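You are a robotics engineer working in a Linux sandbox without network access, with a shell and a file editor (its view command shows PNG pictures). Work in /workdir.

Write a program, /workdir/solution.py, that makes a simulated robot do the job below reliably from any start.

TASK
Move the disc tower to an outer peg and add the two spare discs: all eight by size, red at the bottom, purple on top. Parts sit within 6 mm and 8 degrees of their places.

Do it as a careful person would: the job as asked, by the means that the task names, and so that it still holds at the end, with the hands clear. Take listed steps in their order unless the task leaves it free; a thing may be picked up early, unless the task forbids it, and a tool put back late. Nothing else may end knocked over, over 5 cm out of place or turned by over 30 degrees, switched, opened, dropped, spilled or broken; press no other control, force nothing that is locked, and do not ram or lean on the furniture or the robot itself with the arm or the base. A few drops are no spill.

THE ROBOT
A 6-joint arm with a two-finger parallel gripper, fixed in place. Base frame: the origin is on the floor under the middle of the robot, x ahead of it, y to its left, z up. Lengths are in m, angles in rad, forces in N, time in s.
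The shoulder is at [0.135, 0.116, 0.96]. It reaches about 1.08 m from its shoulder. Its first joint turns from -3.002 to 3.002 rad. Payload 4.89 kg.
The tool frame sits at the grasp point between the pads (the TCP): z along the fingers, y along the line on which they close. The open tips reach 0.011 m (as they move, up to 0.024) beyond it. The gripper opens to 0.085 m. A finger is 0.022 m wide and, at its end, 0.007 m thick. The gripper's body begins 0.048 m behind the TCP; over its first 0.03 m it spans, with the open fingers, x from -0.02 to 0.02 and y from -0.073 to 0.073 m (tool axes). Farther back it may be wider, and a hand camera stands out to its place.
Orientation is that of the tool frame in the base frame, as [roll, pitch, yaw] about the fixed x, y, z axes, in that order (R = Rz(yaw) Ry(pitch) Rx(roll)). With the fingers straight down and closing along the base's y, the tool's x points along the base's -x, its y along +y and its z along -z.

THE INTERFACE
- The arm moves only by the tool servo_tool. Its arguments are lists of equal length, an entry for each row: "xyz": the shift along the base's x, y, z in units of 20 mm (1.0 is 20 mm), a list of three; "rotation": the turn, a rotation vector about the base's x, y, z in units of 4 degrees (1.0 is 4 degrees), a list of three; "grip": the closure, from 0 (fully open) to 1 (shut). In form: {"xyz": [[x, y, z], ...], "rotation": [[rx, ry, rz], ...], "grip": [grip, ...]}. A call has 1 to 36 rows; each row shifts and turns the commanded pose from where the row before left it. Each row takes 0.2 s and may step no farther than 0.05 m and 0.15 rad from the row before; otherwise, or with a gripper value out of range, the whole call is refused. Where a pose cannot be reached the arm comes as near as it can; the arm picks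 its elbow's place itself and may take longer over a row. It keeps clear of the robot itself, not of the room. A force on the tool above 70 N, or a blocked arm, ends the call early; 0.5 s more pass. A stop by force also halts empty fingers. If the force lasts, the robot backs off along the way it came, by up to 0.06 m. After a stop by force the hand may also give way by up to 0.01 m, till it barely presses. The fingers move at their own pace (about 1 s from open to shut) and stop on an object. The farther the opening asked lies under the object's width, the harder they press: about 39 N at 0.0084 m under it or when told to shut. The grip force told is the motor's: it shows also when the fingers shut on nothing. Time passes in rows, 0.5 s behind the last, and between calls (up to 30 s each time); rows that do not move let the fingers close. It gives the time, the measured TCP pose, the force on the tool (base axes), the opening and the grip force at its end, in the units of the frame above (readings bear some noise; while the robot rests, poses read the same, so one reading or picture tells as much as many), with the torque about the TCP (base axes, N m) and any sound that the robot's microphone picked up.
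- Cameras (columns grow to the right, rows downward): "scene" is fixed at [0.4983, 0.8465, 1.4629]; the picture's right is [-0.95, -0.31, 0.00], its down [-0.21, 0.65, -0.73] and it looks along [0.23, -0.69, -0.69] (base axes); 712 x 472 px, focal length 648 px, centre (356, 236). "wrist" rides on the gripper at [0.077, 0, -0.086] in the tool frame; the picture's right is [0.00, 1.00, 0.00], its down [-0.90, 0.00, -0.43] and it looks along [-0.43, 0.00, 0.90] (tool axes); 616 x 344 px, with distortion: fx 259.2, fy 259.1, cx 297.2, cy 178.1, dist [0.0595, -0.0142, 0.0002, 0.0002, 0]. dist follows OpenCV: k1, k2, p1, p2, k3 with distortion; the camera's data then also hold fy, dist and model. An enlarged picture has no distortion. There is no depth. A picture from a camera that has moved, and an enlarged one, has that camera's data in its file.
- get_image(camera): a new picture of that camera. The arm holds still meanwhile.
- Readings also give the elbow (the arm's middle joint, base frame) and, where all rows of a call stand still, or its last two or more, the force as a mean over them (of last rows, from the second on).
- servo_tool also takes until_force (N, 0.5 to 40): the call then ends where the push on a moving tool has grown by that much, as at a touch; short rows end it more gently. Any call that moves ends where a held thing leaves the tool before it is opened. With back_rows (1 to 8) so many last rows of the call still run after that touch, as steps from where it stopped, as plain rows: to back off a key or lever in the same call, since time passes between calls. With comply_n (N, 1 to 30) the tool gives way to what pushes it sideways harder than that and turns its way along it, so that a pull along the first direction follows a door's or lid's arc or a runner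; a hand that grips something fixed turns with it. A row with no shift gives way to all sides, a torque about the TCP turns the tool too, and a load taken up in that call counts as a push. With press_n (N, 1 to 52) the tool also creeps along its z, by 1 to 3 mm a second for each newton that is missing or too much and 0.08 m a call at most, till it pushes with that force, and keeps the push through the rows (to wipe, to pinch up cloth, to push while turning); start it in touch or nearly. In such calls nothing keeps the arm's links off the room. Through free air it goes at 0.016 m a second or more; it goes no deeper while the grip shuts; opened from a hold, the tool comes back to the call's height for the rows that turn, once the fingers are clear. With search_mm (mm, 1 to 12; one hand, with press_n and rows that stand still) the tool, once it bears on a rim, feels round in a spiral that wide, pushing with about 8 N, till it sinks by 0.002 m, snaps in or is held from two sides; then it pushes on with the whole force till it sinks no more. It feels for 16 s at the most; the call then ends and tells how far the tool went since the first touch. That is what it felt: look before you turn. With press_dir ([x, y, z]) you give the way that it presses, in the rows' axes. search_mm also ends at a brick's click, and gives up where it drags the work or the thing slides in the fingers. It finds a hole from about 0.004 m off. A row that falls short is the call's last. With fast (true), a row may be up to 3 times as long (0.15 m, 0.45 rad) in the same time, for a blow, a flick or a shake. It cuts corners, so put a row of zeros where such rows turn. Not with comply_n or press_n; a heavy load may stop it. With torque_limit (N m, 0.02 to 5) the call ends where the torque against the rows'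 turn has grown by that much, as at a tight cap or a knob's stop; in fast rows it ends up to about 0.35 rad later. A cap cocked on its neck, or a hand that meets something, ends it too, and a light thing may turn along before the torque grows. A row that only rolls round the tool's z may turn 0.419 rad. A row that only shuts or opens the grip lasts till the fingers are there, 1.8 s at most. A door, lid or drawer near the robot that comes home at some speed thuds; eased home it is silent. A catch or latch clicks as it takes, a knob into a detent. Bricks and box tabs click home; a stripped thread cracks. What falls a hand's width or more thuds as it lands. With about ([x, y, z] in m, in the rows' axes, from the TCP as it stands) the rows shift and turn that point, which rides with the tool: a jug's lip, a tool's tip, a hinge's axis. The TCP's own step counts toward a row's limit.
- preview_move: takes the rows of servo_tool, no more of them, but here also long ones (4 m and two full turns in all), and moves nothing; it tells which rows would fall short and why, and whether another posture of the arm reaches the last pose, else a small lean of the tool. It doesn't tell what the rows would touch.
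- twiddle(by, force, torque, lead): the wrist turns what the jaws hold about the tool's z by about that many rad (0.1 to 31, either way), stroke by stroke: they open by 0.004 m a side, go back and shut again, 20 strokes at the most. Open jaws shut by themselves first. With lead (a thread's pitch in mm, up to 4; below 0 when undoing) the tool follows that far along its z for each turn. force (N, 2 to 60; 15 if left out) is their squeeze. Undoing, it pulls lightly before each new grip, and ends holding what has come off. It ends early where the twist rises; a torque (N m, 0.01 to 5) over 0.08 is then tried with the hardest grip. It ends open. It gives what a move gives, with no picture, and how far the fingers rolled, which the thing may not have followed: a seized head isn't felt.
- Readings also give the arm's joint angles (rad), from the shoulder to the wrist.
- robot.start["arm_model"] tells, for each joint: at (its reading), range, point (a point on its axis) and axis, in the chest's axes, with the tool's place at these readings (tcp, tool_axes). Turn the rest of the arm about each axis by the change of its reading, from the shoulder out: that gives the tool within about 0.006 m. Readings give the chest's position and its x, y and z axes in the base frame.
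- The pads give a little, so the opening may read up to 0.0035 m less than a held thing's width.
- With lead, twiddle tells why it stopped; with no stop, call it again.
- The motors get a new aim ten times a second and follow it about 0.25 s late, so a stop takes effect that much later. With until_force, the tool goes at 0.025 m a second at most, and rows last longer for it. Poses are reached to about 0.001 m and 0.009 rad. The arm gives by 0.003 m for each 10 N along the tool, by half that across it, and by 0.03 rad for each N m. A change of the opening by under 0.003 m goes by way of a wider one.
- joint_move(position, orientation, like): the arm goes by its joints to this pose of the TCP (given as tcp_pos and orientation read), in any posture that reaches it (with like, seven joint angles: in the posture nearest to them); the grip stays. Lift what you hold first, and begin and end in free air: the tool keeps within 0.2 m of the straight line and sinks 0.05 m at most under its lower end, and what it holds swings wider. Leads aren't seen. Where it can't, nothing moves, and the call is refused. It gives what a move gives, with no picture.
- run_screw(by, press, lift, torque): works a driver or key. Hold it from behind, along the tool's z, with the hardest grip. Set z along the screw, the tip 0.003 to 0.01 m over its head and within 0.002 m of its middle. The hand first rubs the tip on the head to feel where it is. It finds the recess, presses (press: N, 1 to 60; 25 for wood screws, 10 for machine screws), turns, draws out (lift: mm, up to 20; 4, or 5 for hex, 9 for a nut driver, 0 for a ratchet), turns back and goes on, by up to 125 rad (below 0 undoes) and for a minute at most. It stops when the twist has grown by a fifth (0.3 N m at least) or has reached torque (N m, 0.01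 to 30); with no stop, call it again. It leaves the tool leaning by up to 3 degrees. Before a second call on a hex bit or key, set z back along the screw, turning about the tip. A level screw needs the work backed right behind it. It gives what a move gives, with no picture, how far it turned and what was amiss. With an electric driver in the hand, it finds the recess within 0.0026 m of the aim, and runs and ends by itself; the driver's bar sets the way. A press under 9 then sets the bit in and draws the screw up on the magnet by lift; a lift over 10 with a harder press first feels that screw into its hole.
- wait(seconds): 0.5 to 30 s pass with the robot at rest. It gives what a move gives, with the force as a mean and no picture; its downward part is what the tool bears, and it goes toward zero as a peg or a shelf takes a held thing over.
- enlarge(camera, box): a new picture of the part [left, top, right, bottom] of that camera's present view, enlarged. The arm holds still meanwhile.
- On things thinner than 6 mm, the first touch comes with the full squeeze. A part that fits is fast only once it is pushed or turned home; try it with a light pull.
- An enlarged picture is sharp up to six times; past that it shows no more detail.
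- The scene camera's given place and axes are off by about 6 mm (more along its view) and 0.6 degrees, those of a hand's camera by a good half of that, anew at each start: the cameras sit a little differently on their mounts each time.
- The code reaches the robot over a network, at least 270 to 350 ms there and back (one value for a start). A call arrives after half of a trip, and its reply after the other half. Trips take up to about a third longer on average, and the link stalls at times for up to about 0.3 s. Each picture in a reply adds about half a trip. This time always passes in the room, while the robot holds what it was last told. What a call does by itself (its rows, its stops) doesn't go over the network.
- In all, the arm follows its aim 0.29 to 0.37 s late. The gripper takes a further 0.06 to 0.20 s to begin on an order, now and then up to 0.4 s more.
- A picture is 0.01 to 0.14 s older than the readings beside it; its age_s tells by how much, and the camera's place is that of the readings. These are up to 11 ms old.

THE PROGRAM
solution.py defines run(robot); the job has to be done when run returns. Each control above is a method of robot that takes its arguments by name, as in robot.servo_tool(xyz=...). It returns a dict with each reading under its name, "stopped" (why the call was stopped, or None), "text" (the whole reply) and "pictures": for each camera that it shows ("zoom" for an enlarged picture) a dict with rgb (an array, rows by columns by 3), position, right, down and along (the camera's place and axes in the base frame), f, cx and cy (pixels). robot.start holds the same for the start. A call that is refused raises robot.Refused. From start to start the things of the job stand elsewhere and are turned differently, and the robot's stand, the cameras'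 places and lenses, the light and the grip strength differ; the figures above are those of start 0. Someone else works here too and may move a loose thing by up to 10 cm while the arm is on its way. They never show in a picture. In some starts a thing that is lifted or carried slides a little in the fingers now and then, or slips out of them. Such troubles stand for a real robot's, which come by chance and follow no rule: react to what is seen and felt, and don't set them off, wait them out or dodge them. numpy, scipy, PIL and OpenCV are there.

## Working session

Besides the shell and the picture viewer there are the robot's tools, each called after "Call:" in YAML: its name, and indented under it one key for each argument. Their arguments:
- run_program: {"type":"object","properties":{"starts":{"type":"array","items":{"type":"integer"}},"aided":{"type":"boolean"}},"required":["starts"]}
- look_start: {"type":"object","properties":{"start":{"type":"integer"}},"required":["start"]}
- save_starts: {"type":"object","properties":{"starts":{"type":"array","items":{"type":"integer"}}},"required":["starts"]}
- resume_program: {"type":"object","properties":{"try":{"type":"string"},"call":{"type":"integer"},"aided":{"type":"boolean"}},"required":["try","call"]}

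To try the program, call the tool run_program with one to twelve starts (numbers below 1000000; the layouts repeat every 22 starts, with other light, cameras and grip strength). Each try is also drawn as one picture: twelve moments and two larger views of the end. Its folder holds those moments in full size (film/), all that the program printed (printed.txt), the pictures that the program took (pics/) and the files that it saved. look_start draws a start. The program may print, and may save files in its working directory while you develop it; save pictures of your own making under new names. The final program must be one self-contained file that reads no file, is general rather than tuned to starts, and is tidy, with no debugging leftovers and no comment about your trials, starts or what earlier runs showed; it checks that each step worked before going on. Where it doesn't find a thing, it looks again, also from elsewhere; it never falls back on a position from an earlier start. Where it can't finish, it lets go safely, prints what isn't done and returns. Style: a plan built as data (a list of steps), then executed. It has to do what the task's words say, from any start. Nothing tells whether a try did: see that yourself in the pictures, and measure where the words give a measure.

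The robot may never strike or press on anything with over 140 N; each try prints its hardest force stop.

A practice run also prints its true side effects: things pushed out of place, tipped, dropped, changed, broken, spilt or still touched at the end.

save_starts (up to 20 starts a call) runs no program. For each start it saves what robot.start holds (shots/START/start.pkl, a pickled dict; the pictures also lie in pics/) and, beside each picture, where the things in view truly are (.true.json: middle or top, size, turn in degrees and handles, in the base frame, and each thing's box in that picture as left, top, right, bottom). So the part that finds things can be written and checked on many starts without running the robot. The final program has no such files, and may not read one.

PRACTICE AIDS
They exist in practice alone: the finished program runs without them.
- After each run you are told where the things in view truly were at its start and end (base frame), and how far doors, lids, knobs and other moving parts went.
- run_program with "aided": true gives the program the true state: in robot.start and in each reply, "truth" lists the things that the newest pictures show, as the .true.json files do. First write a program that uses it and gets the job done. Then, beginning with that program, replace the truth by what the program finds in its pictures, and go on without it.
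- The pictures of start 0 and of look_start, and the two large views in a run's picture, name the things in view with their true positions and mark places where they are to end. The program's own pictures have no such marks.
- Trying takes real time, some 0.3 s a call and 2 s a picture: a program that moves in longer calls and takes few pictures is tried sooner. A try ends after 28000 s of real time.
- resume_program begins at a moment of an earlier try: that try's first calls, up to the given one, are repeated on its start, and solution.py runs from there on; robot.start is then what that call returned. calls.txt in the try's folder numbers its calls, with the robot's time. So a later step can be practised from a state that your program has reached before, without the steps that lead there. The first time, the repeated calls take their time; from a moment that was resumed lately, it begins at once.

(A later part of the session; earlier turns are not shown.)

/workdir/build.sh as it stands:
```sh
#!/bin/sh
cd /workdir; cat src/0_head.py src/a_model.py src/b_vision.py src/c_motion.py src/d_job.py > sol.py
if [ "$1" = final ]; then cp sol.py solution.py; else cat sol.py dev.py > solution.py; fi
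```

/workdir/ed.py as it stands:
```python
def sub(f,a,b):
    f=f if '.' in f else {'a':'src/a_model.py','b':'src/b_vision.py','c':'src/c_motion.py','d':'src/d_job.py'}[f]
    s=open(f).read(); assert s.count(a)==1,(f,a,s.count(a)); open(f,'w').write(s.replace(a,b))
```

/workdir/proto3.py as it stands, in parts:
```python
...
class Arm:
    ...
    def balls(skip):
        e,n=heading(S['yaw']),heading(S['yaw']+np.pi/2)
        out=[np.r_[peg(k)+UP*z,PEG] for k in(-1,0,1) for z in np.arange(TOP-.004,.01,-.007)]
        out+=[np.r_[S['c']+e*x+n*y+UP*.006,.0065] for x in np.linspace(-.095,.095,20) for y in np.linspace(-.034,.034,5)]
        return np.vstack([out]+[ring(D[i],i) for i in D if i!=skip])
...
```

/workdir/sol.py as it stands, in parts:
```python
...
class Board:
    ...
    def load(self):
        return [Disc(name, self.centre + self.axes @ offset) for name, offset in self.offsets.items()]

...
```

```bash
cd /workdir && for r in 204 210; do grep -B14 -A3 TROUBLE runs/028_start$r/log.txt | cut -c1-130; echo; done; grep -h ' board ' runs/028_start204/log.txt | grep -v SURVEY | awk '{printf "%s:%s ",$1,$3}'; echo; for r in runs/028*; do grep -h ' board ' $r/log.txt | grep -v SURVEY | awk '$3>1.8{printf "%s:%s ",$1,$3}'; echo $r; done
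```

```text
 399.7    move True [0.8, -0.5, -0.0] F [0.7, 0.1, 0.4] w 0.0533 35.9 
 404.0    move True [0.7, -0.4, 0.2] F [-0.2, -0.4, -0.9] w 0.0533 35.8 
 407.0    move False [-0.2, -1.1, 6.3] F [0.1, -0.2, 0.6] w 0.0533 35.8 stopped in row 11: the force on the tool changed by as muc
 407.0 SET [-0.2, -1.1, 0.3]
 408.5 board 1.4 sup 0.94  # 157
 408.5 share orange 1.0
 414.4    move True [0.0, 1.0, -0.2] F [-0.5, -0.5, -0.2] w 0.0605 0.0 
 417.4    move True [-0.1, 0.1, 0.8] F [-0.3, -0.2, -0.5] w 0.0605 0.0 
 422.9    move True [1.7, 1.2, -0.7] F [-0.3, -0.1, 0.4] w 0.0605 0.0 
 422.9 disc large green 0.3 sup 1.0  # 162
 422.9 share large green 1.0
 426.3    move True [0.2, 0.0, -1.7] F [1.0, -0.5, 1.7] w 0.0605 0.1 
 426.3 disc large green 15.5 sup 0.6  # 164
 426.3 share large green 0.57
 426.3 TROUBLE pick the large green disc is not in its place between the fingers # 164 sup 0.6
 430.6    move True [-0.9, 0.3, -1.2] F [-0.2, -0.8, -0.1] w 0.0605 0.1 
 434.4    move True [0.9, -1.1, 1.2] F [-0.2, 0.7, 0.1] w 0.0605 0.1 
 438.0    move True [1.6, -1.0, -0.3] F [-0.3, -0.2, -0.5] w 0.0605 0.1 

 540.4    move True [1.4, -1.1, -0.7] F [0.8, 0.9, 0.1] w 0.0384 30.3 
 542.7    move True [-0.2, 0.7, 0.0] F [-0.2, -0.3, 0.7] w 0.0384 29.9 
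 545.6    move False [-0.6, 1.2, 5.8] F [-0.5, 0.1, 0.9] w 0.0384 29.9 stopped in row 10: the force on the tool changed by as much
 545.6 SET [-0.6, 1.2, -0.2]
 547.2 board 0.5 sup 0.92  # 218
 547.2 share pink 1.0
 552.4    move True [-0.3, -0.7, -1.4] F [0.3, 0.2, -0.5] w 0.0459 0.2 
 554.6    move True [0.2, -1.7, -2.5] F [-0.2, -0.4, 0.0] w 0.0459 0.0 
 560.1    move True [1.1, -0.8, 1.0] F [-0.5, -0.4, -0.2] w 0.0459 0.1 
 560.1 disc small green 0.2 sup 1.0  # 223
 560.1 share small green 1.0
 563.5    move True [0.7, -0.1, 1.3] F [0.6, -0.3, 0.3] w 0.0459 0.0 
 563.5 disc small green 4.2 sup 0.92  # 225
 563.5 share small green 1.0
 563.5 TROUBLE pick the small green disc is not in its place between the fingers # 225 sup 0.92
 567.8    move True [0.0, -0.8, 1.3] F [0.2, -0.4, 0.2] w 0.0459 0.1 
 571.1    move True [-1.3, 0.8, 0.1] F [0.4, -0.8, 0.8] w 0.0459 0.1 
 574.7    move True [3.0, 2.5, 0.2] F [-0.2, 0.8, -0.4] w 0.0459 0.1 

49.6:0.4 54.0:0.3 86.5:0.2 91.5:0.4 127.5:1.1 133.4:1.1 167.4:1.1 173.6:1.1 209.2:0.5 216.1:1.1 248.3:1.0 255.8:2.7 307.4:2.3 323.1:2.2 347.8:1.6 364.2:0.9 392.4:1.5 408.5:1.4 497.1:0.4 510.5:0.4 536.8:0.3 550.3:0.2 580.1:0.9 593.4:0.4 619.3:0.4 631.7:0.4 657.4:0.7 669.0:0.7 
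261.2:2.5 313.4:2.6 329.2:2.2 355.6:1.9 runs/028_start200
315.7:2.0 runs/028_start201
167.5:1.9 250.3:3.2 303.7:3.3 345.7:2.1 runs/028_start202
245.9:2.0 299.7:1.9 341.6:2.3 356.5:2.2 380.8:2.3 runs/028_start203
255.8:2.7 307.4:2.3 323.1:2.2 runs/028_start204
221.3:2.3 254.3:2.5 261.9:3.5 316.4:2.9 runs/028_start205
runs/028_start206
257.0:2.2 313.7:2.0 runs/028_start207
runs/028_start208
runs/028_start209
runs/028_start210
runs/028_start211
```

```bash
cd /workdir && for r in 204 210; do grep -E -A9 'SURVEY' runs/028_start$r/log.txt | grep -E 'SURVEY|large green \[|small green \[' | cut -c1-150;  grep -E 'spot (large|small)' runs/028_start$r/log.txt; done; python - <<'E'
import cv2,numpy as np,pickle
def pics(run,idx):
    R=pickle.load(open(f'/workdir/runs/{run}/rec.pkl','rb'))
    return [np.ascontiguousarray(cv2.imdecode(R[i][2]['pictures']['wrist']['rgb'],1)[...,::-1]) for i in idx]
cv2.imwrite('t.png',np.vstack([np.hstack(pics('028_start204',[162,164])),np.hstack(pics('028_start210',[223,225]))]))
E
```

```text
  23.1 SURVEY # 11 bmark [0.85, 0.82, 0.82, 0.81, 0.83] board [783.4, 454.8] 129.7  mount [78.2, 0.5, -83.7] spots 3353 tall 159
  23.1       small green [783.9, 454.9, 876.4] 0.0 (0, 5) 
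  23.1       large green [783.4, 454.5, 830.4] 0.0 (0, 2) 
 449.1 SURVEY # 175 bmark [0.89, 0.9, 0.91, 0.85, 0.86] board [786.0, 457.9] 129.6  mount [78.2, 0.7, -83.7] spots 2577 tall 165
 449.1       small green [847.9, 310.5, 787.7] 0.0 None 
 449.1       large green [953.0, 441.7, 787.7] 0.0 None 
 689.6 SURVEY # 279 bmark [0.76, 0.75, 0.76, 0.74, 0.73] board [786.0, 458.5] 129.4  mount [79.0, 0.7, -83.7] spots 3527 tall 147
 689.6       small green [744.1, 512.7, 891.8] 0.0 (1, 6) 
 689.6       large green [744.0, 512.8, 845.7] 0.0 (1, 3) 
  60.1 spot small green [847.4, 310.8] swing 0
 181.6 spot large green [951.4, 438.8] swing 45
  21.8 SURVEY # 11 bmark [0.81, 0.84, 0.77, 0.83, 0.84] board [712.8, 372.9] 157.1  mount [71.2, -1.8, -82.1] spots 3489 tall 174
  21.8       small green [712.5, 372.7, 876.4] 0.0 (0, 5) 
  21.8       large green [712.7, 373.4, 830.4] 0.0 (0, 2) 
 585.9 SURVEY # 236 bmark [0.81, 0.8, 0.78, 0.75, 0.82] board [712.4, 373.4] 157.4  mount [70.5, -2.0, -82.4] spots 3495 tall 222
 585.9       small green [689.8, 292.2, 787.7] 0.0 None 
 585.9       large green [649.2, 400.9, 845.7] 0.0 (1, 3) 
 704.5 SURVEY # 284 bmark [0.78, 0.77, 0.72, 0.72, 0.78] board [711.6, 373.8] 157.8  mount [70.8, -1.7, -82.0] spots 3606 tall 219
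 704.5       small green [648.3, 399.0, 891.8] 0.0 (1, 6) 
 704.5       large green [648.1, 400.5, 845.7] 0.0 (1, 3) 
  60.1 spot small green [688.8, 292.9] swing 0
 175.8 spot large green [816.8, 236.9] swing 0
```

View /workdir/t.png

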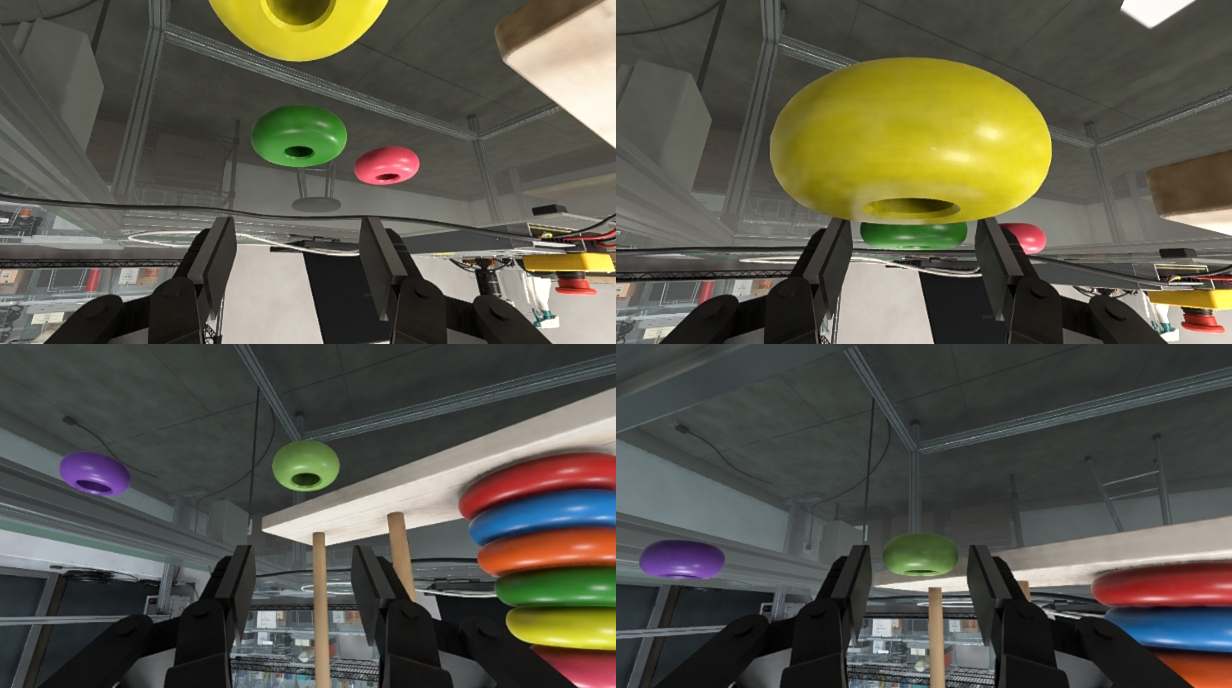

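```bash
cd /workdir && python - <<'E'
import pickle,glob,numpy as np,re
for run in sorted(glob.glob('runs/01[0-6]*')):
    try: R=pickle.load(open(run+'/rec.pkl','rb'))
    except Exception: continue
    P=[(o.get('clock',0),t['centre'][:2]) for n,k,o in R if 'truth' in o and o.get('pictures') for t in o['truth'] if t['name']=='wooden peg board']
    if len(P)<10: continue
    p0=np.array(P[0][1]); tot=np.linalg.norm(np.array(P[-1][1])-p0)*1000
    ev=[(round(a[0]),round(b[0]),np.round((np.array(b[1])-a[1])*1000).astype(int).tolist()) for a,b in zip(P,P[1:]) if np.linalg.norm(np.array(b[1])-a[1])>0.0013]
    print(run[5:],f'{tot:.1f}',ev)
E
```

```text
011_start13 1.0 []
011_start14 0.0 []
011_start3 4.2 [(0, 0, [-2, -1])]
011_start5 2.2 [(0, 0, [-1, 1])]
012_start0 0.0 []
012_start1 0.0 []
012_start10 0.0 []
012_start11 0.0 []
012_start12 0.0 []
012_start13 1.0 [(0, 0, [1, 1])]
012_start2 0.0 []
012_start4 1.4 [(0, 0, [1, -1])]
012_start6 0.0 []
012_start7 0.0 []
012_start8 0.0 []
012_start9 1.0 [(0, 0, [1, -1])]
013_start0 0.0 []
013_start13 0.0 []
014_start1 1.0 [(0, 0, [1, -1])]
014_start13 0.0 [(0, 0, [-2, 0]), (0, 0, [1, 1])]
014_start14 1.4 []
014_start2 1.4 [(0, 0, [-1, -1])]
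015_start26 2.2 [(0, 0, [1, 1])]
015_start28 1.0 []
015_start29 2.2 [(0, 0, [1, 1])]
015_start30 0.0 [(0, 0, [1, -1])]
015_start31 0.0 []
015_start32 0.0 []
015_start33 1.0 []
015_start34 3.0 [(0, 0, [1, 1])]
016_start37 1.4 [(0, 0, [-1, 1])]
016_start38 1.0 []
016_start39 1.0 []
016_start40 2.0 [(0, 0, [-1, 1]), (0, 0, [1, 1])]
```

```bash
cd /workdir && python - <<'E'
from ed import sub
sub('a','axis=2) - balls[:, 3], axis=1)','axis=2) - balls[:, 3], axis=1, initial=1.0)')
E
./build.sh final; awk 'length>120' solution.py; grep -n -i -E 'truth|open\(|pickle|debug|start [0-9]|trial' solution.py; wc -l solution.py; python -c "import solution"; sed -n '/def dragging_place/,/# -------- handling/p;/    def drag(/,/def put_on_peg/p;/def park(/,/def stack/p' solution.py
```

```text
1093 solution.py
    def dragging_place(self, disc):
        """A bare spot that a disc can slide straight to and a stance to drag it there in, or None."""
        balls = self.obstacles(disc.name)
        beside = higher_than(balls, disc.centre[2] - disc.half_height() + 0.002)
        above = higher_than(balls, disc.centre[2] + RIM - 0.002)

        def drag_cost(centre, stance):
            return self.pose_cost(stance.tcp_atop(disc) + centre - disc.centre, stance, 0, above) + stance.slant(disc)

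        stances = [Stance(bearing(disc.centre) + swing, tilt) for tilt in DRAG_TILTS for swing in WIDE_SWINGS[::2]]
        rated = sorted((drag_cost(disc.centre, stance), stance) for stance in stances if stance.slant(disc) > 0.2)
        best = np.inf, None, None
        for price, spot in self.free_spots(disc.name, disc.centre)[:600:3]:
            way = np.linspace(disc.centre, at_height(spot, disc.centre[2]), 8)
            gaps = gaps_from_above(way, beside) - disc.radius
            if price + rated[0][0] >= best[0] or gaps.min() < min(gaps[0], 0.003) - 0.001:
                continue
            not_downhill = np.sin(disc.lean()) - unit(way[-1] - way[0]) @ disc.face()
            price += 10 * not_downhill + self.best_stance(Disc(disc.name, spot), swings=SWINGS[::5])[0]
            for start_cost, stance in rated:
                if price + start_cost >= best[0]:
                    break
                if (cost := price + max(drag_cost(point, stance) for point in way)) < best[0]:
                    best = cost, spot, stance
        return best[1:] if best[0] < np.inf else None

    # -------- handling
    def drag(self, disc, spot, stance):
        """Slide a disc to a spot under the shut fingertips."""
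        arm = self.arm
        arm.travel(stance.tcp_atop(disc), stance)
        arm.set_opening(0)
        self.lower(stance.tcp_atop(disc) + HOVER, stance)
        if self.track_disc(disc, arm.look()) > 0.006:
            raise Trouble(f"the {disc.name} disc has moved")
        atop, early = stance.tcp_atop(disc), disc.half_height() - RIM + 0.004
        self.touch_down(atop, stance, early)
        if arm.tcp[2] > atop[2] + early:
            raise Trouble(f"something lies over the {disc.name} disc")
        way = at_height(spot - disc.centre, 0)
        first = 0.015 * unit(way)
        fall = np.clip(first @ disc.face() / disc.face()[2], 0, early)  # down the slope of a leaning disc
        arm.wipe([first - fall * UP, way - first], force=3)
        disc = self.discs[disc.name] = Disc(disc.name, spot)
        arm.move(arm.aim + HOVER, stance, step=0.015)
        self.track_disc(disc, arm.look(), reach=20)
        arm.rise()

    def put_on_peg(self, peg, level):
    def park(self, name):
        """Bring a disc to a bare spot: carry it, or drag it if the fingers have too little room round it."""
        disc = self.discs[name]
        choices = () if self.best_stance(disc)[0] < AWKWARD else (ANY_TILT, WIDE_SWINGS)
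        cornered = self.best_stance(disc, *choices)[0] > CORNERED + 8 * disc.lean()  # a leaning disc drags badly
        if cornered and not self.board.seat_of(disc) and (place := self.dragging_place(disc)):
            self.drag(disc, *place)
        else:
            self.pick(name, *choices)
            self.put_on_table(*self.parking_place(name, self.arm.stance().tilt))

    def stack(self, name):
```

Call:
run_program:
  starts: [212,213,214,215,216,217,218,219,220,221,222,223]

```text
start 212: the program ran to its end; ended at 634 s after 264 calls; force stops 0; side effects: none; picture: runs/029_start212/film.png
truly, at the start (base frame, m): wooden peg board middle [0.79, 0.414, 0.852], turned 33.0 degrees; red disc middle [0.539, 0.486, 0.788], turned -95.0 degrees; blue disc middle [0.79, 0.414, 0.8], turned 35.0 degrees; orange disc middle [0.789, 0.414, 0.815], turned 52.0 degrees; large green disc middle [0.79, 0.414, 0.831], turned 69.0 degrees; yellow disc middle [0.79, 0.415, 0.846], turned 86.0 degrees; pink disc middle [0.79, 0.413, 0.861], turned 103.0 degrees; small green disc middle [0.79, 0.415, 0.876], turned 120.0 degrees; purple disc middle [0.87, 0.22, 0.788], turned 7.0 degrees
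truly, at the end (base frame, m): wooden peg board middle [0.789, 0.414, 0.852], turned 33.0 degrees; red disc middle [0.731, 0.377, 0.8], turned -109.0 degrees; blue disc middle [0.731, 0.376, 0.815], turned -58.0 degrees; orange disc middle [0.731, 0.377, 0.831], turned -43.0 degrees; large green disc middle [0.732, 0.377, 0.846], turned -19.0 degrees; yellow disc middle [0.733, 0.377, 0.861], turned -7.0 degrees; pink disc middle [0.732, 0.377, 0.876], turned 13.0 degrees; small green disc middle [0.731, 0.376, 0.892], turned 30.0 degrees; purple disc middle [0.731, 0.377, 0.907], turned 20.0 degrees; terminal cover middle [0.697, 0.651, 0.816], turned to -0.0 degrees (shut 0.0, open 85.0); mains cord middle [1.021, 0.497, 0.783]; red stop button middle [0.641, 0.745, 0.869], slid to 0.0 (shut 0.0, open 0.004); power unit middle [0.713, 0.733, 0.818], turned -45.0 degrees
truly, parts that move: terminal cover turns from 0 (shut) to 85 (open) degrees: -0 at the start, -0 to -0 on the way, -0 at the end; red stop button slides from 0 (shut) to 4 (open) mm: 0 at the start, 0 to 0 on the way, 0 at the end
Done: all eight discs are on an outer peg, by size.

start 213: the program ran to its end; ended at 590 s after 252 calls; force stops 0; side effects: none; picture: runs/029_start213/film.png
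truly, at the start (base frame, m): wooden peg board middle [0.734, 0.564, 0.852], turned -80.0 degrees; red disc middle [0.562, 0.655, 0.788], turned 161.0 degrees; blue disc middle [0.733, 0.563, 0.8], turned -78.0 degrees; orange disc middle [0.734, 0.564, 0.815], turned -61.0 degrees; large green disc middle [0.733, 0.564, 0.831], turned -44.0 degrees; yellow disc middle [0.734, 0.564, 0.846], turned -27.0 degrees; pink disc middle [0.733, 0.564, 0.861], turned -10.0 degrees; small green disc middle [0.734, 0.564, 0.876], turned 7.0 degrees; purple disc middle [0.836, 0.439, 0.788], turned -76.0 degrees
truly, at the end (base frame, m): wooden peg board middle [0.734, 0.564, 0.852], turned -80.0 degrees; red disc middle [0.745, 0.496, 0.8], turned 143.0 degrees; blue disc middle [0.744, 0.497, 0.815], turned -58.0 degrees; orange disc middle [0.745, 0.496, 0.831], turned -36.0 degrees; large green disc middle [0.745, 0.497, 0.846], turned -18.0 degrees; yellow disc middle [0.745, 0.498, 0.861], turned -1.0 degrees; pink disc middle [0.745, 0.497, 0.876], turned 19.0 degrees; small green disc middle [0.744, 0.496, 0.892], turned 32.0 degrees; purple disc middle [0.744, 0.497, 0.907], turned -85.0 degrees; terminal cover middle [0.661, 0.827, 0.816], turned to -0.0 degrees (shut 0.0, open 85.0); mains cord middle [0.986, 0.674, 0.783]
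truly, parts that move: terminal cover turns from 0 (shut) to 85 (open) degrees: -0 at the start, -0 to -0 on the way, -0 at the end; red stop button slides from 0 (shut) to 4 (open) mm: 0 at the start, 0 to 0 on the way, 0 at the end
Done: all eight discs are on an outer peg, by size.

start 214: the program ran to its end; ended at 735 s after 288 calls; force stops 0; side effects: none; picture: runs/029_start214/film.png
truly, at the start (base frame, m): wooden peg board middle [0.877, 0.253, 0.852], turned 3.0 degrees; red disc middle [0.599, 0.324, 0.788], turned -155.0 degrees; blue disc middle [0.878, 0.253, 0.8], turned 6.0 degrees; orange disc middle [0.877, 0.254, 0.815], turned 23.0 degrees; large green disc middle [0.878, 0.253, 0.831], turned 40.0 degrees; yellow disc middle [0.878, 0.254, 0.846], turned 57.0 degrees; pink disc middle [0.877, 0.253, 0.861], turned 74.0 degrees; small green disc middle [0.877, 0.254, 0.876], turned 91.0 degrees; purple disc middle [0.818, 0.113, 0.788], turned -40.0 degrees
truly, at the end (base frame, m): wooden peg board middle [0.874, 0.256, 0.852], turned 5.0 degrees; red disc middle [0.806, 0.249, 0.8], turned -63.0 degrees; blue disc middle [0.805, 0.248, 0.815], turned -61.0 degrees; orange disc middle [0.805, 0.248, 0.831], turned -46.0 degrees; large green disc middle [0.805, 0.248, 0.846], turned -29.0 degrees; yellow disc middle [0.806, 0.249, 0.861], turned -7.0 degrees; pink disc middle [0.806, 0.248, 0.876], turned 4.0 degrees; small green disc middle [0.805, 0.248, 0.892], turned 25.0 degrees; purple disc middle [0.805, 0.248, 0.907], turned -29.0 degrees; mains cord middle [0.986, 0.461, 0.783]
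truly, parts that move: terminal cover turns from 0 (shut) to 85 (open) degrees: -0 at the start, -0 to -0 on the way, -0 at the end; red stop button slides from 0 (shut) to 4 (open) mm: 0 at the start, 0 to 0 on the way, 0 at the end
Done: all eight discs are on an outer peg, by size.

start 215: the program ran to its end; ended at 618 s after 252 calls; force stops 0; side effects: none; picture: runs/029_start215/film.png
truly, at the start (base frame, m): wooden peg board middle [0.769, 0.423, 0.852], turned 129.0 degrees; red disc middle [0.617, 0.519, 0.788], turned -46.0 degrees; blue disc middle [0.769, 0.424, 0.8], turned 131.0 degrees; orange disc middle [0.769, 0.422, 0.815], turned 148.0 degrees; large green disc middle [0.77, 0.424, 0.831], turned 165.0 degrees; yellow disc middle [0.769, 0.423, 0.846], turned -178.0 degrees; pink disc middle [0.77, 0.423, 0.861], turned -161.0 degrees; small green disc middle [0.769, 0.423, 0.876], turned -144.0 degrees; purple disc middle [0.887, 0.337, 0.788], turned 24.0 degrees
truly, at the end (base frame, m): wooden peg board middle [0.768, 0.423, 0.852], turned 130.0 degrees; red disc middle [0.724, 0.475, 0.8], turned -65.0 degrees; blue disc middle [0.724, 0.474, 0.815], turned 132.0 degrees; orange disc middle [0.723, 0.475, 0.831], turned 141.0 degrees; large green disc middle [0.723, 0.474, 0.846], turned 168.0 degrees; yellow disc middle [0.723, 0.474, 0.861], turned 175.0 degrees; pink disc middle [0.723, 0.474, 0.876], turned -161.0 degrees; small green disc middle [0.723, 0.474, 0.892], turned -145.0 degrees; purple disc middle [0.723, 0.474, 0.907], turned -11.0 degrees; mains cord middle [1.057, 0.532, 0.783]; power unit middle [0.749, 0.768, 0.818], turned -45.0 degrees
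truly, parts that move: terminal cover turns from 0 (shut) to 85 (open) degrees: -0 at the start, -0 to -0 on the way, -0 at the end; red stop button slides from 0 (shut) to 4 (open) mm: 0 at the start, 0 to 0 on the way, 0 at the end
Done: all eight discs are on an outer peg, by size.

start 216: the program ran to its end; ended at 700 s after 297 calls; force stops 0; side effects: none; picture: runs/029_start216/film.png
truly, at the start (base frame, m): wooden peg board middle [0.734, 0.374, 0.852], turned -9.0 degrees; red disc middle [0.615, 0.514, 0.788], turned 43.0 degrees; blue disc middle [0.734, 0.374, 0.8], turned -7.0 degrees; orange disc middle [0.733, 0.375, 0.815], turned 10.0 degrees; large green disc middle [0.734, 0.374, 0.831], turned 27.0 degrees; yellow disc middle [0.734, 0.374, 0.846], turned 44.0 degrees; pink disc middle [0.733, 0.374, 0.861], turned 61.0 degrees; small green disc middle [0.734, 0.374, 0.876], turned 78.0 degrees; purple disc middle [0.84, 0.276, 0.788], turned 155.0 degrees
truly, at the end (base frame, m): wooden peg board middle [0.732, 0.373, 0.852], turned -8.0 degrees; red disc middle [0.664, 0.382, 0.8], turned 14.0 degrees; blue disc middle [0.663, 0.381, 0.815], turned -52.0 degrees; orange disc middle [0.663, 0.381, 0.831], turned -38.0 degrees; large green disc middle [0.664, 0.381, 0.846], turned -15.0 degrees; yellow disc middle [0.664, 0.381, 0.861], turned -11.0 degrees; pink disc middle [0.664, 0.382, 0.876], turned 16.0 degrees; small green disc middle [0.664, 0.381, 0.892], turned -18.0 degrees; purple disc middle [0.663, 0.383, 0.907], turned 167.0 degrees; terminal cover middle [0.697, 0.65, 0.816], turned to -0.0 degrees (shut 0.0, open 85.0); mains cord middle [1.021, 0.497, 0.783]; red stop button middle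 [0.641, 0.745, 0.869], slid to 0.0 (shut 0.0, open 0.004)
truly, parts that move: terminal cover turns from 0 (shut) to 85 (open) degrees: -0 at the start, -0 to -0 on the way, -0 at the end; red stop button slides from 0 (shut) to 4 (open) mm: 0 at the start, 0 to 0 on the way, 0 at the end
Trouble: the small green disc is not where it was expected.
Done: all eight discs are on an outer peg, by size.

start 217: the program ran to its end; ended at 595 s after 253 calls; force stops 0; side effects: none; picture: runs/029_start217/film.png
truly, at the start (base frame, m): wooden peg board middle [0.709, 0.568, 0.852], turned -68.0 degrees; red disc middle [0.583, 0.47, 0.788], turned -50.0 degrees; blue disc middle [0.709, 0.568, 0.8], turned -65.0 degrees; orange disc middle [0.709, 0.569, 0.815], turned -48.0 degrees; large green disc middle [0.709, 0.568, 0.831], turned -31.0 degrees; yellow disc middle [0.71, 0.568, 0.846], turned -14.0 degrees; pink disc middle [0.709, 0.569, 0.861], turned 3.0 degrees; small green disc middle [0.71, 0.568, 0.876], turned 20.0 degrees; purple disc middle [0.795, 0.419, 0.788], turned 1.0 degrees
truly, at the end (base frame, m): wooden peg board middle [0.709, 0.569, 0.852], turned -68.0 degrees; red disc middle [0.735, 0.506, 0.8], turned -53.0 degrees; blue disc middle [0.734, 0.506, 0.815], turned -52.0 degrees; orange disc middle [0.735, 0.506, 0.831], turned -36.0 degrees; large green disc middle [0.735, 0.505, 0.846], turned -18.0 degrees; yellow disc middle [0.734, 0.506, 0.861], turned -1.0 degrees; pink disc middle [0.735, 0.505, 0.876], turned 20.0 degrees; small green disc middle [0.733, 0.505, 0.892], turned 33.0 degrees; purple disc middle [0.735, 0.505, 0.907], turned 8.0 degrees; terminal cover middle [0.626,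 0.792, 0.816], turned to -0.0 degrees (shut 0.0, open 85.0); mains cord middle [0.951, 0.638, 0.783]; red stop button middle [0.571, 0.887, 0.869], slid to 0.0 (shut 0.0, open 0.004); power unit middle [0.642, 0.874, 0.818], turned -45.0 degrees
truly, parts that move: terminal cover turns from 0 (shut) to 85 (open) degrees: -0 at the start, -0 to -0 on the way, -0 at the end; red stop button slides from 0 (shut) to 4 (open) mm: 0 at the start, 0 to 0 on the way, 0 at the end
Done: all eight discs are on an outer peg, by size.

start 218: the program ran to its end; ended at 765 s after 304 calls; force stops 0; side effects: none; picture: runs/029_start218/film.png
truly, at the start (base frame, m): wooden peg board middle [0.71, 0.362, 0.852], turned 14.0 degrees; red disc middle [0.575, 0.483, 0.788], turned 38.0 degrees; blue disc middle [0.711, 0.362, 0.8], turned 17.0 degrees; orange disc middle [0.71, 0.362, 0.815], turned 34.0 degrees; large green disc middle [0.711, 0.362, 0.831], turned 51.0 degrees; yellow disc middle [0.711, 0.363, 0.846], turned 68.0 degrees; pink disc middle [0.71, 0.361, 0.861], turned 85.0 degrees; small green disc middle [0.711, 0.362, 0.876], turned 102.0 degrees; purple disc middle [0.766, 0.186, 0.788], turned 76.0 degrees
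truly, at the end (base frame, m): wooden peg board middle [0.711, 0.364, 0.852], turned 14.0 degrees; red disc middle [0.645, 0.347, 0.8], turned 6.0 degrees; blue disc middle [0.646, 0.349, 0.815], turned 116.0 degrees; orange disc middle [0.646, 0.347, 0.831], turned -52.0 degrees; large green disc middle [0.646, 0.347, 0.846], turned -26.0 degrees; yellow disc middle [0.646, 0.348, 0.861], turned -34.0 degrees; pink disc middle [0.644, 0.347, 0.876], turned 16.0 degrees; small green disc middle [0.644, 0.346, 0.892], turned 27.0 degrees; purple disc middle [0.644, 0.347, 0.907], turned 86.0 degrees; terminal cover middle [0.661, 0.615, 0.816], turned to -0.0 degrees (shut 0.0, open 85.0); mains cord middle [0.986, 0.462, 0.783]; red stop button middle [0.606, 0.71, 0.869], slid to 0.0 (shut 0.0, open 0.004); power unit middle [0.678, 0.698, 0.818], turned -45.0 degrees
truly, parts that move: terminal cover turns from 0 (shut) to 85 (open) degrees: -0 at the start, -0 to -0 on the way, -0 at the end; red stop button slides from 0 (shut) to 4 (open) mm: 0 at the start, 0 to 0 on the way, 0 at the end
Trouble: the yellow disc has slipped out of the fingers.
Trouble: the blue disc is not in its place between the fingers.
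Trouble: the blue disc is not in its place between the fingers.
Done: all eight discs are on an outer peg, by size.

start 219: the program ran to its end; ended at 622 s after 258 calls; force stops 0; side effects: none; picture: runs/029_start219/film.png
truly, at the start (base frame, m): wooden peg board middle [0.652, 0.53, 0.852], turned -40.0 degrees; red disc middle [0.497, 0.505, 0.788], turned -149.0 degrees; blue disc middle [0.652, 0.529, 0.8], turned -38.0 degrees; orange disc middle [0.652, 0.53, 0.815], turned -21.0 degrees; large green disc middle [0.652, 0.529, 0.831], turned -4.0 degrees; yellow disc middle [0.653, 0.53, 0.846], turned 13.0 degrees; pink disc middle [0.651, 0.529, 0.861], turned 30.0 degrees; small green disc middle [0.652, 0.53, 0.876], turned 47.0 degrees; purple disc middle [0.7, 0.336, 0.788], turned 89.0 degrees
truly, at the end (base frame, m): wooden peg board middle [0.651, 0.53, 0.852], turned -40.0 degrees; red disc middle [0.599, 0.574, 0.8], turned -59.0 degrees; blue disc middle [0.598, 0.574, 0.815], turned -65.0 degrees; orange disc middle [0.599, 0.574, 0.831], turned -48.0 degrees; large green disc middle [0.598, 0.574, 0.846], turned -28.0 degrees; yellow disc middle [0.599, 0.574, 0.861], turned -19.0 degrees; pink disc middle [0.598, 0.572, 0.876], turned 11.0 degrees; small green disc middle [0.598, 0.573, 0.892], turned 37.0 degrees; purple disc middle [0.598, 0.573, 0.907], turned 109.0 degrees; terminal cover middle [0.59, 0.757, 0.816], turned to -0.0 degrees (shut 0.0, open 85.0); mains cord middle [0.915, 0.603, 0.783]; red stop button middle [0.535, 0.852, 0.869], slid to 0.0 (shut 0.0, open 0.004); power unit middle [0.607, 0.839, 0.818], turned -45.0 degrees; black capacitor middle [0.62, 0.915, 0.863],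 turned -45.0 degrees
truly, parts that move: terminal cover turns from 0 (shut) to 85 (open) degrees: -0 at the start, -0 to -0 on the way, -0 at the end; red stop button slides from 0 (shut) to 4 (open) mm: 0 at the start, 0 to 0 on the way, 0 at the end
Done: all eight discs are on an outer peg, by size.

start 220: the program ran to its end; ended at 594 s after 253 calls; force stops 0; side effects: none; picture: runs/029_start220/film.png
truly, at the start (base frame, m): wooden peg board middle [0.74, 0.396, 0.852], turned 123.0 degrees; red disc middle [0.552, 0.359, 0.788], turned 150.0 degrees; blue disc middle [0.74, 0.397, 0.8], turned 125.0 degrees; orange disc middle [0.74, 0.396, 0.815], turned 142.0 degrees; large green disc middle [0.74, 0.397, 0.831], turned 159.0 degrees; yellow disc middle [0.74, 0.396, 0.846], turned 176.0 degrees; pink disc middle [0.741, 0.396, 0.861], turned -167.0 degrees; small green disc middle [0.74, 0.396, 0.876], turned -150.0 degrees; purple disc middle [0.75, 0.215, 0.788], turned 77.0 degrees
truly, at the end (base frame, m): wooden peg board middle [0.74, 0.396, 0.852], turned 123.0 degrees; red disc middle [0.703, 0.453, 0.8], turned 146.0 degrees; blue disc middle [0.703, 0.453, 0.815], turned 121.0 degrees; orange disc middle [0.704, 0.453, 0.831], turned 140.0 degrees; large green disc middle [0.703, 0.454, 0.846], turned 159.0 degrees; yellow disc middle [0.703, 0.453, 0.861], turned 175.0 degrees; pink disc middle [0.703, 0.454, 0.876], turned -167.0 degrees; small green disc middle [0.702, 0.453, 0.892], turned -144.0 degrees; purple disc middle [0.702, 0.453, 0.907], turned 95.0 degrees; terminal cover middle [0.662, 0.615, 0.816], turned to -0.0 degrees (shut 0.0, open 85.0); mains cord middle [0.986, 0.461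, 0.783]; red stop button middle [0.606, 0.71, 0.869], slid to 0.0 (shut 0.0, open 0.004); power unit middle [0.678, 0.698, 0.818], turned -45.0 degrees; black capacitor middle [0.691, 0.773, 0.863], turned -45.0 degrees
truly, parts that move: terminal cover turns from 0 (shut) to 85 (open) degrees: -0 at the start, -0 to -0 on the way, -0 at the end; red stop button slides from 0 (shut) to 4 (open) mm: 0 at the start, 0 to 0 on the way, 0 at the end
Done: all eight discs are on an outer peg, by size.

start 221: the program ran to its end; ended at 618 s after 269 calls; force stops 0; side effects: none; picture: runs/029_start221/film.png
truly, at the start (base frame, m): wooden peg board middle [0.649, 0.444, 0.852], turned -30.0 degrees; red disc middle [0.485, 0.558, 0.788], turned 138.0 degrees; blue disc middle [0.649, 0.444, 0.8], turned -28.0 degrees; orange disc middle [0.649, 0.445, 0.815], turned -11.0 degrees; large green disc middle [0.649, 0.444, 0.831], turned 6.0 degrees; yellow disc middle [0.65, 0.445, 0.846], turned 23.0 degrees; pink disc middle [0.649, 0.444, 0.861], turned 40.0 degrees; small green disc middle [0.65, 0.445, 0.876], turned 57.0 degrees; purple disc middle [0.535, 0.351, 0.788], turned 52.0 degrees
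truly, at the end (base frame, m): wooden peg board middle [0.647, 0.446, 0.852], turned -30.0 degrees; red disc middle [0.588, 0.481, 0.8], turned 128.0 degrees; blue disc middle [0.588, 0.48, 0.815], turned -45.0 degrees; orange disc middle [0.59, 0.48, 0.831], turned -30.0 degrees; large green disc middle [0.588, 0.479, 0.846], turned -12.0 degrees; yellow disc middle [0.588, 0.48, 0.861], turned 3.0 degrees; pink disc middle [0.587, 0.479, 0.876], turned 22.0 degrees; small green disc middle [0.587, 0.479, 0.892], turned 41.0 degrees; purple disc middle [0.587, 0.479, 0.907], turned 58.0 degrees; mains cord middle [0.88, 0.567, 0.783]
truly, parts that move: terminal cover turns from 0 (shut) to 85 (open) degrees: -0 at the start, -0 to -0 on the way, -0 at the end; red stop button slides from 0 (shut) to 4 (open) mm: 0 at the start, 0 to 0 on the way, 0 at the end
Done: all eight discs are on an outer peg, by size.

start 222: the program ran to its end; ended at 623 s after 268 calls; force stops 0; side effects: none; picture: runs/029_start222/film.png
truly, at the start (base frame, m): wooden peg board middle [0.726, 0.335, 0.852], turned -142.0 degrees; red disc middle [0.551, 0.391, 0.788], turned -73.0 degrees; blue disc middle [0.725, 0.335, 0.8], turned -140.0 degrees; orange disc middle [0.726, 0.334, 0.815], turned -123.0 degrees; large green disc middle [0.725, 0.335, 0.831], turned -106.0 degrees; yellow disc middle [0.726, 0.334, 0.846], turned -89.0 degrees; pink disc middle [0.726, 0.335, 0.861], turned -72.0 degrees; small green disc middle [0.726, 0.334, 0.876], turned -55.0 degrees; purple disc middle [0.748, 0.219, 0.788], turned -123.0 degrees
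truly, at the end (base frame, m): wooden peg board middle [0.725, 0.335, 0.852], turned -142.0 degrees; red disc middle [0.672, 0.293, 0.8], turned -86.0 degrees; blue disc middle [0.671, 0.294, 0.815], turned -69.0 degrees; orange disc middle [0.672, 0.293, 0.831], turned -48.0 degrees; large green disc middle [0.672, 0.293, 0.846], turned -32.0 degrees; yellow disc middle [0.672, 0.292, 0.861], turned 2.0 degrees; pink disc middle [0.672, 0.294, 0.876], turned 12.0 degrees; small green disc middle [0.671, 0.292, 0.892], turned 21.0 degrees; purple disc middle [0.671, 0.293, 0.907], turned -134.0 degrees; mains cord middle [0.915, 0.532, 0.783]
truly, parts that move: terminal cover turns from 0 (shut) to 85 (open) degrees: -0 at the start, -0 to -0 on the way, -0 at the end; red stop button slides from 0 (shut) to 4 (open) mm: 0 at the start, 0 to 0 on the way, 0 at the end
Done: all eight discs are on an outer peg, by size.

start 223: the program ran to its end; ended at 622 s after 258 calls; force stops 0; side effects: none; picture: runs/029_start223/film.png
truly, at the start (base frame, m): wooden peg board middle [0.697, 0.508, 0.852], turned -48.0 degrees; red disc middle [0.508, 0.563, 0.788], turned -20.0 degrees; blue disc middle [0.697, 0.508, 0.8], turned -46.0 degrees; orange disc middle [0.697, 0.509, 0.815], turned -29.0 degrees; large green disc middle [0.697, 0.508, 0.831], turned -12.0 degrees; yellow disc middle [0.698, 0.508, 0.846], turned 5.0 degrees; pink disc middle [0.697, 0.508, 0.861], turned 22.0 degrees; small green disc middle [0.698, 0.508, 0.876], turned 39.0 degrees; purple disc middle [0.794, 0.409, 0.788], turned 93.0 degrees
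truly, at the end (base frame, m): wooden peg board middle [0.697, 0.508, 0.852], turned -48.0 degrees; red disc middle [0.652, 0.559, 0.8], turned -47.0 degrees; blue disc middle [0.651, 0.559, 0.815], turned -57.0 degrees; orange disc middle [0.652, 0.559, 0.831], turned -36.0 degrees; large green disc middle [0.652, 0.56, 0.846], turned -13.0 degrees; yellow disc middle [0.653, 0.56, 0.861], turned 4.0 degrees; pink disc middle [0.652, 0.56, 0.876], turned 24.0 degrees; small green disc middle [0.652, 0.559, 0.892], turned 44.0 degrees; purple disc middle [0.652, 0.559, 0.907], turned 48.0 degrees; terminal cover middle [0.626, 0.792, 0.816], turned to -0.0 degrees (shut 0.0, open 85.0); mains cord middle [0.951, 0.638, 0.783]
truly, parts that move: terminal cover turns from 0 (shut) to 85 (open) degrees: -0 at the start, -0 to -0 on the way, -0 at the end; red stop button slides from 0 (shut) to 4 (open) mm: 0 at the start, 0 to 0 on the way, 0 at the end
Done: all eight discs are on an outer peg, by size.
```

View /workdir/runs/029_start218/film.png

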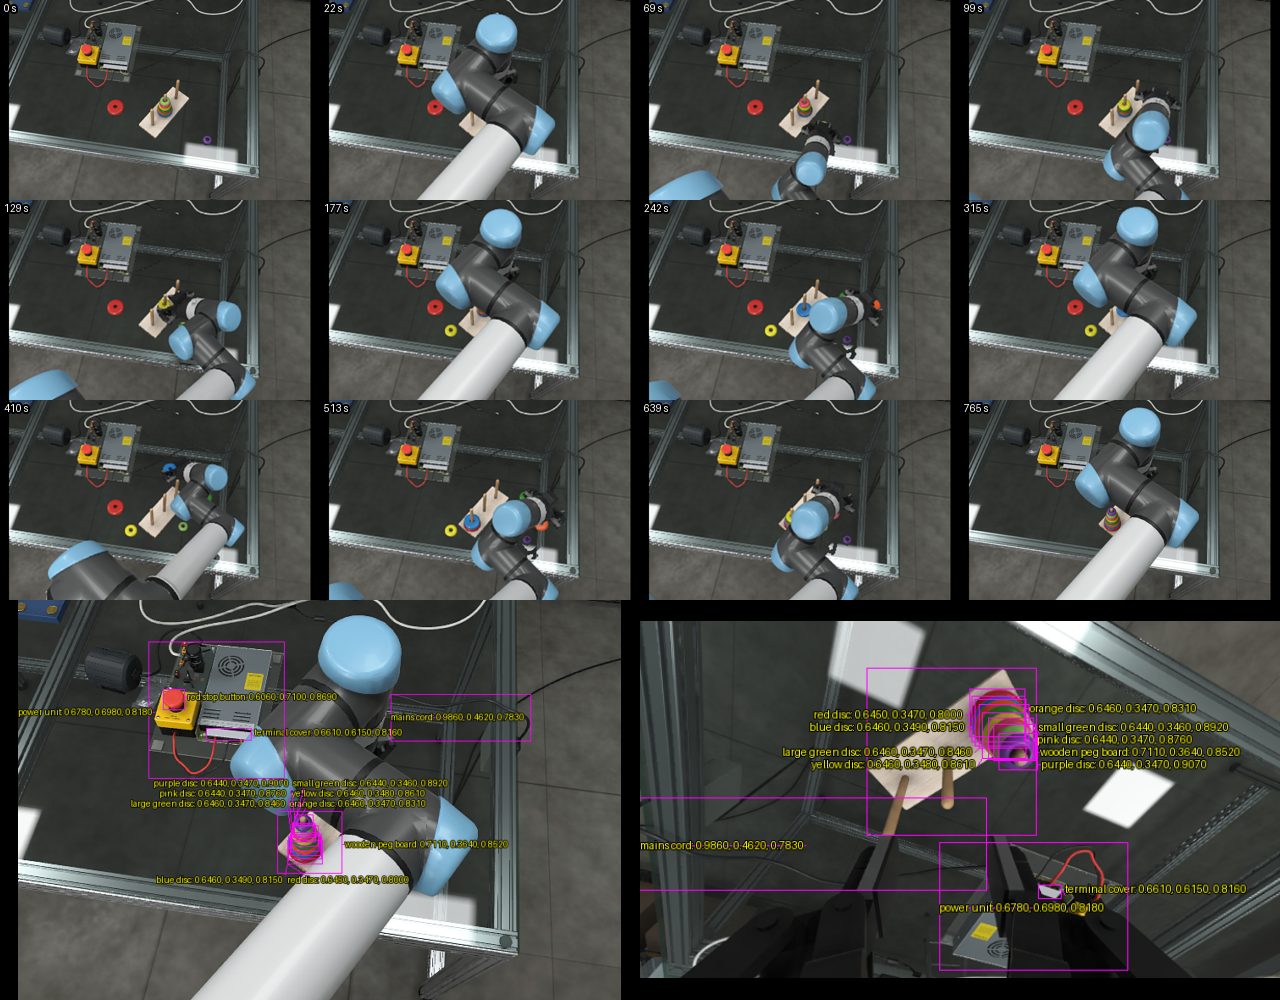

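```bash
cd /workdir && cmp solution.py runs/029_start218/solution.py && echo same; ls runs/029_start218 | tr '\n' ' '; cat runs/029_start218/printed.txt | head; python - <<'E'
import numpy as np
# end positions as reported (board x, y, turn; the eight discs)
E_={212:((.789,.414,33),[(.731,.377),(.731,.376),(.731,.377),(.732,.377),(.733,.377),(.732,.377),(.731,.376),(.731,.377)]),
213:((.734,.564,-80),[(.745,.496),(.744,.497),(.745,.496),(.745,.497),(.745,.498),(.745,.497),(.744,.496),(.744,.497)]),
214:((.874,.256,5),[(.806,.249),(.805,.248),(.805,.248),(.805,.248),(.806,.249),(.806,.248),(.805,.248),(.805,.248)]),
215:((.768,.423,130),[(.724,.475),(.724,.474),(.723,.475),(.723,.474)]),
216:((.732,.373,-8),[(.664,.382),(.663,.381),(.664,.381),(.663,.383)]),
217:((.709,.569,-68),[(.735,.506),(.734,.506),(.735,.505),(.733,.505)]),
218:((.711,.364,14),[(.645,.347),(.646,.349),(.646,.347),(.646,.348),(.644,.347),(.644,.346)]),
219:((.651,.53,-40),[(.599,.574),(.598,.574),(.598,.572),(.598,.573)]),
220:((.74,.396,123),[(.703,.453),(.704,.453),(.703,.454),(.702,.453)]),
221:((.647,.446,-30),[(.588,.481),(.588,.48),(.59,.48),(.588,.479),(.587,.479)]),
222:((.725,.335,-142),[(.672,.293),(.671,.294),(.672,.292),(.672,.294),(.671,.292),(.671,.293)]),
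223:((.697,.508,-48),[(.652,.559),(.651,.559),(.652,.56),(.653,.56)])}
for s,((x,y,a),D) in E_.items():
    u=.0682*np.array([np.cos(np.radians(a)),np.sin(np.radians(a))])
    print(s,round(1000*min(np.linalg.norm(np.array(D)-[x,y]-k*u,axis=1).max() for k in(-1,1)),1),end=' | ')
E
for r in 216 218; do echo; echo $r; ls runs/029_start$r/pics/*.png | sed 's/.*\///;s/.png//;s/_wrist//' | tr '\n' ' '; done
```

```text
same
calls.txt film film.png pics printed.txt solution.py Trouble: the yellow disc has slipped out of the fingers.
Trouble: the blue disc is not in its place between the fingers.
Trouble: the blue disc is not in its place between the fingers.
Done: all eight discs are on an outer peg, by size.
212 1.2 | 213 2.0 | 214 2.3 | 215 1.7 | 216 2.1 | 217 1.7 | 218 1.9 | 219 2.0 | 220 1.2 | 221 2.1 | 222 1.3 | 223 2.1 | 
216
000_scene 000 001_scene 004 006 009 011 014 018 021 032 037 040 051 056 058 070 075 078 089 094 096 108 113 115 125 131 133 138 139_zoom 146 152 154 159 160_zoom 168 173 176 181 182_zoom 189 194 197 201 202_zoom 209 214 216 222 223_zoom 229 235 237 242 243_zoom 251 256 258 261 263 266 268 270 275 277 282 283_zoom 291 296 298 302 303_zoom 310 315 317 321 322_zoom 330 333 335 337 339 341 
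218
000_scene 000 001_scene 004 006 009 011 014 018 021 033 038 040 052 057 059 068 071 073 075 078 082 085 096 100 103 113 117 120 123 125 128 130 132 136 138 142 144 146 148 150 154 156 167 172 174 180 181_zoom 191 196 198 204 205_zoom 211 217 219 223 224_zoom 232 237 239 246 247_zoom 253 258 261 267 268_zoom 276 282 284 288 289_zoom 295 301 303 308 309_zoom 315 321 323 327 328_zoom 335 339 341 343 345 347 
```

```bash
cd /workdir && grep -n get_image runs/029_start218/calls.txt | sed -n 20,42p | awk '{printf "%s(%s) ",$1,$2}'; python - <<'E'
import cv2,numpy as np
r=lambda s,i:cv2.putText(cv2.imread(f'runs/029_start{s}/pics/{i:03d}_wrist.png'),f'{s}:{i}',(5,20),0,.7,(0,255,255),2)
cv2.imwrite('t.png',np.vstack([np.hstack([r(218,117),r(218,120),r(218,136)]),np.hstack([r(218,138),r(218,154),r(218,156)]),np.hstack([r(216,251),r(216,256),r(216,258)])]))
E
```

```text
63:63(180.7) 65:65(186.9) 74:74(213.8) 78:78(222.9) 80:80(229.8) 88:88(255.4) 92:92(265.8) 94:94(273.5) 97:97(282.1) 99:99(285.6) 101:101(289.0) 103:103(293.3) 105:105(296.6) 108:108(319.1) 110:110(326.5) 113:113(335.1) 115:115(338.6) 117:117(342.0) 119:119(346.2) 121:121(349.5) 124:124(374.8) 126:126(382.2) 135:135(413.8) 
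```

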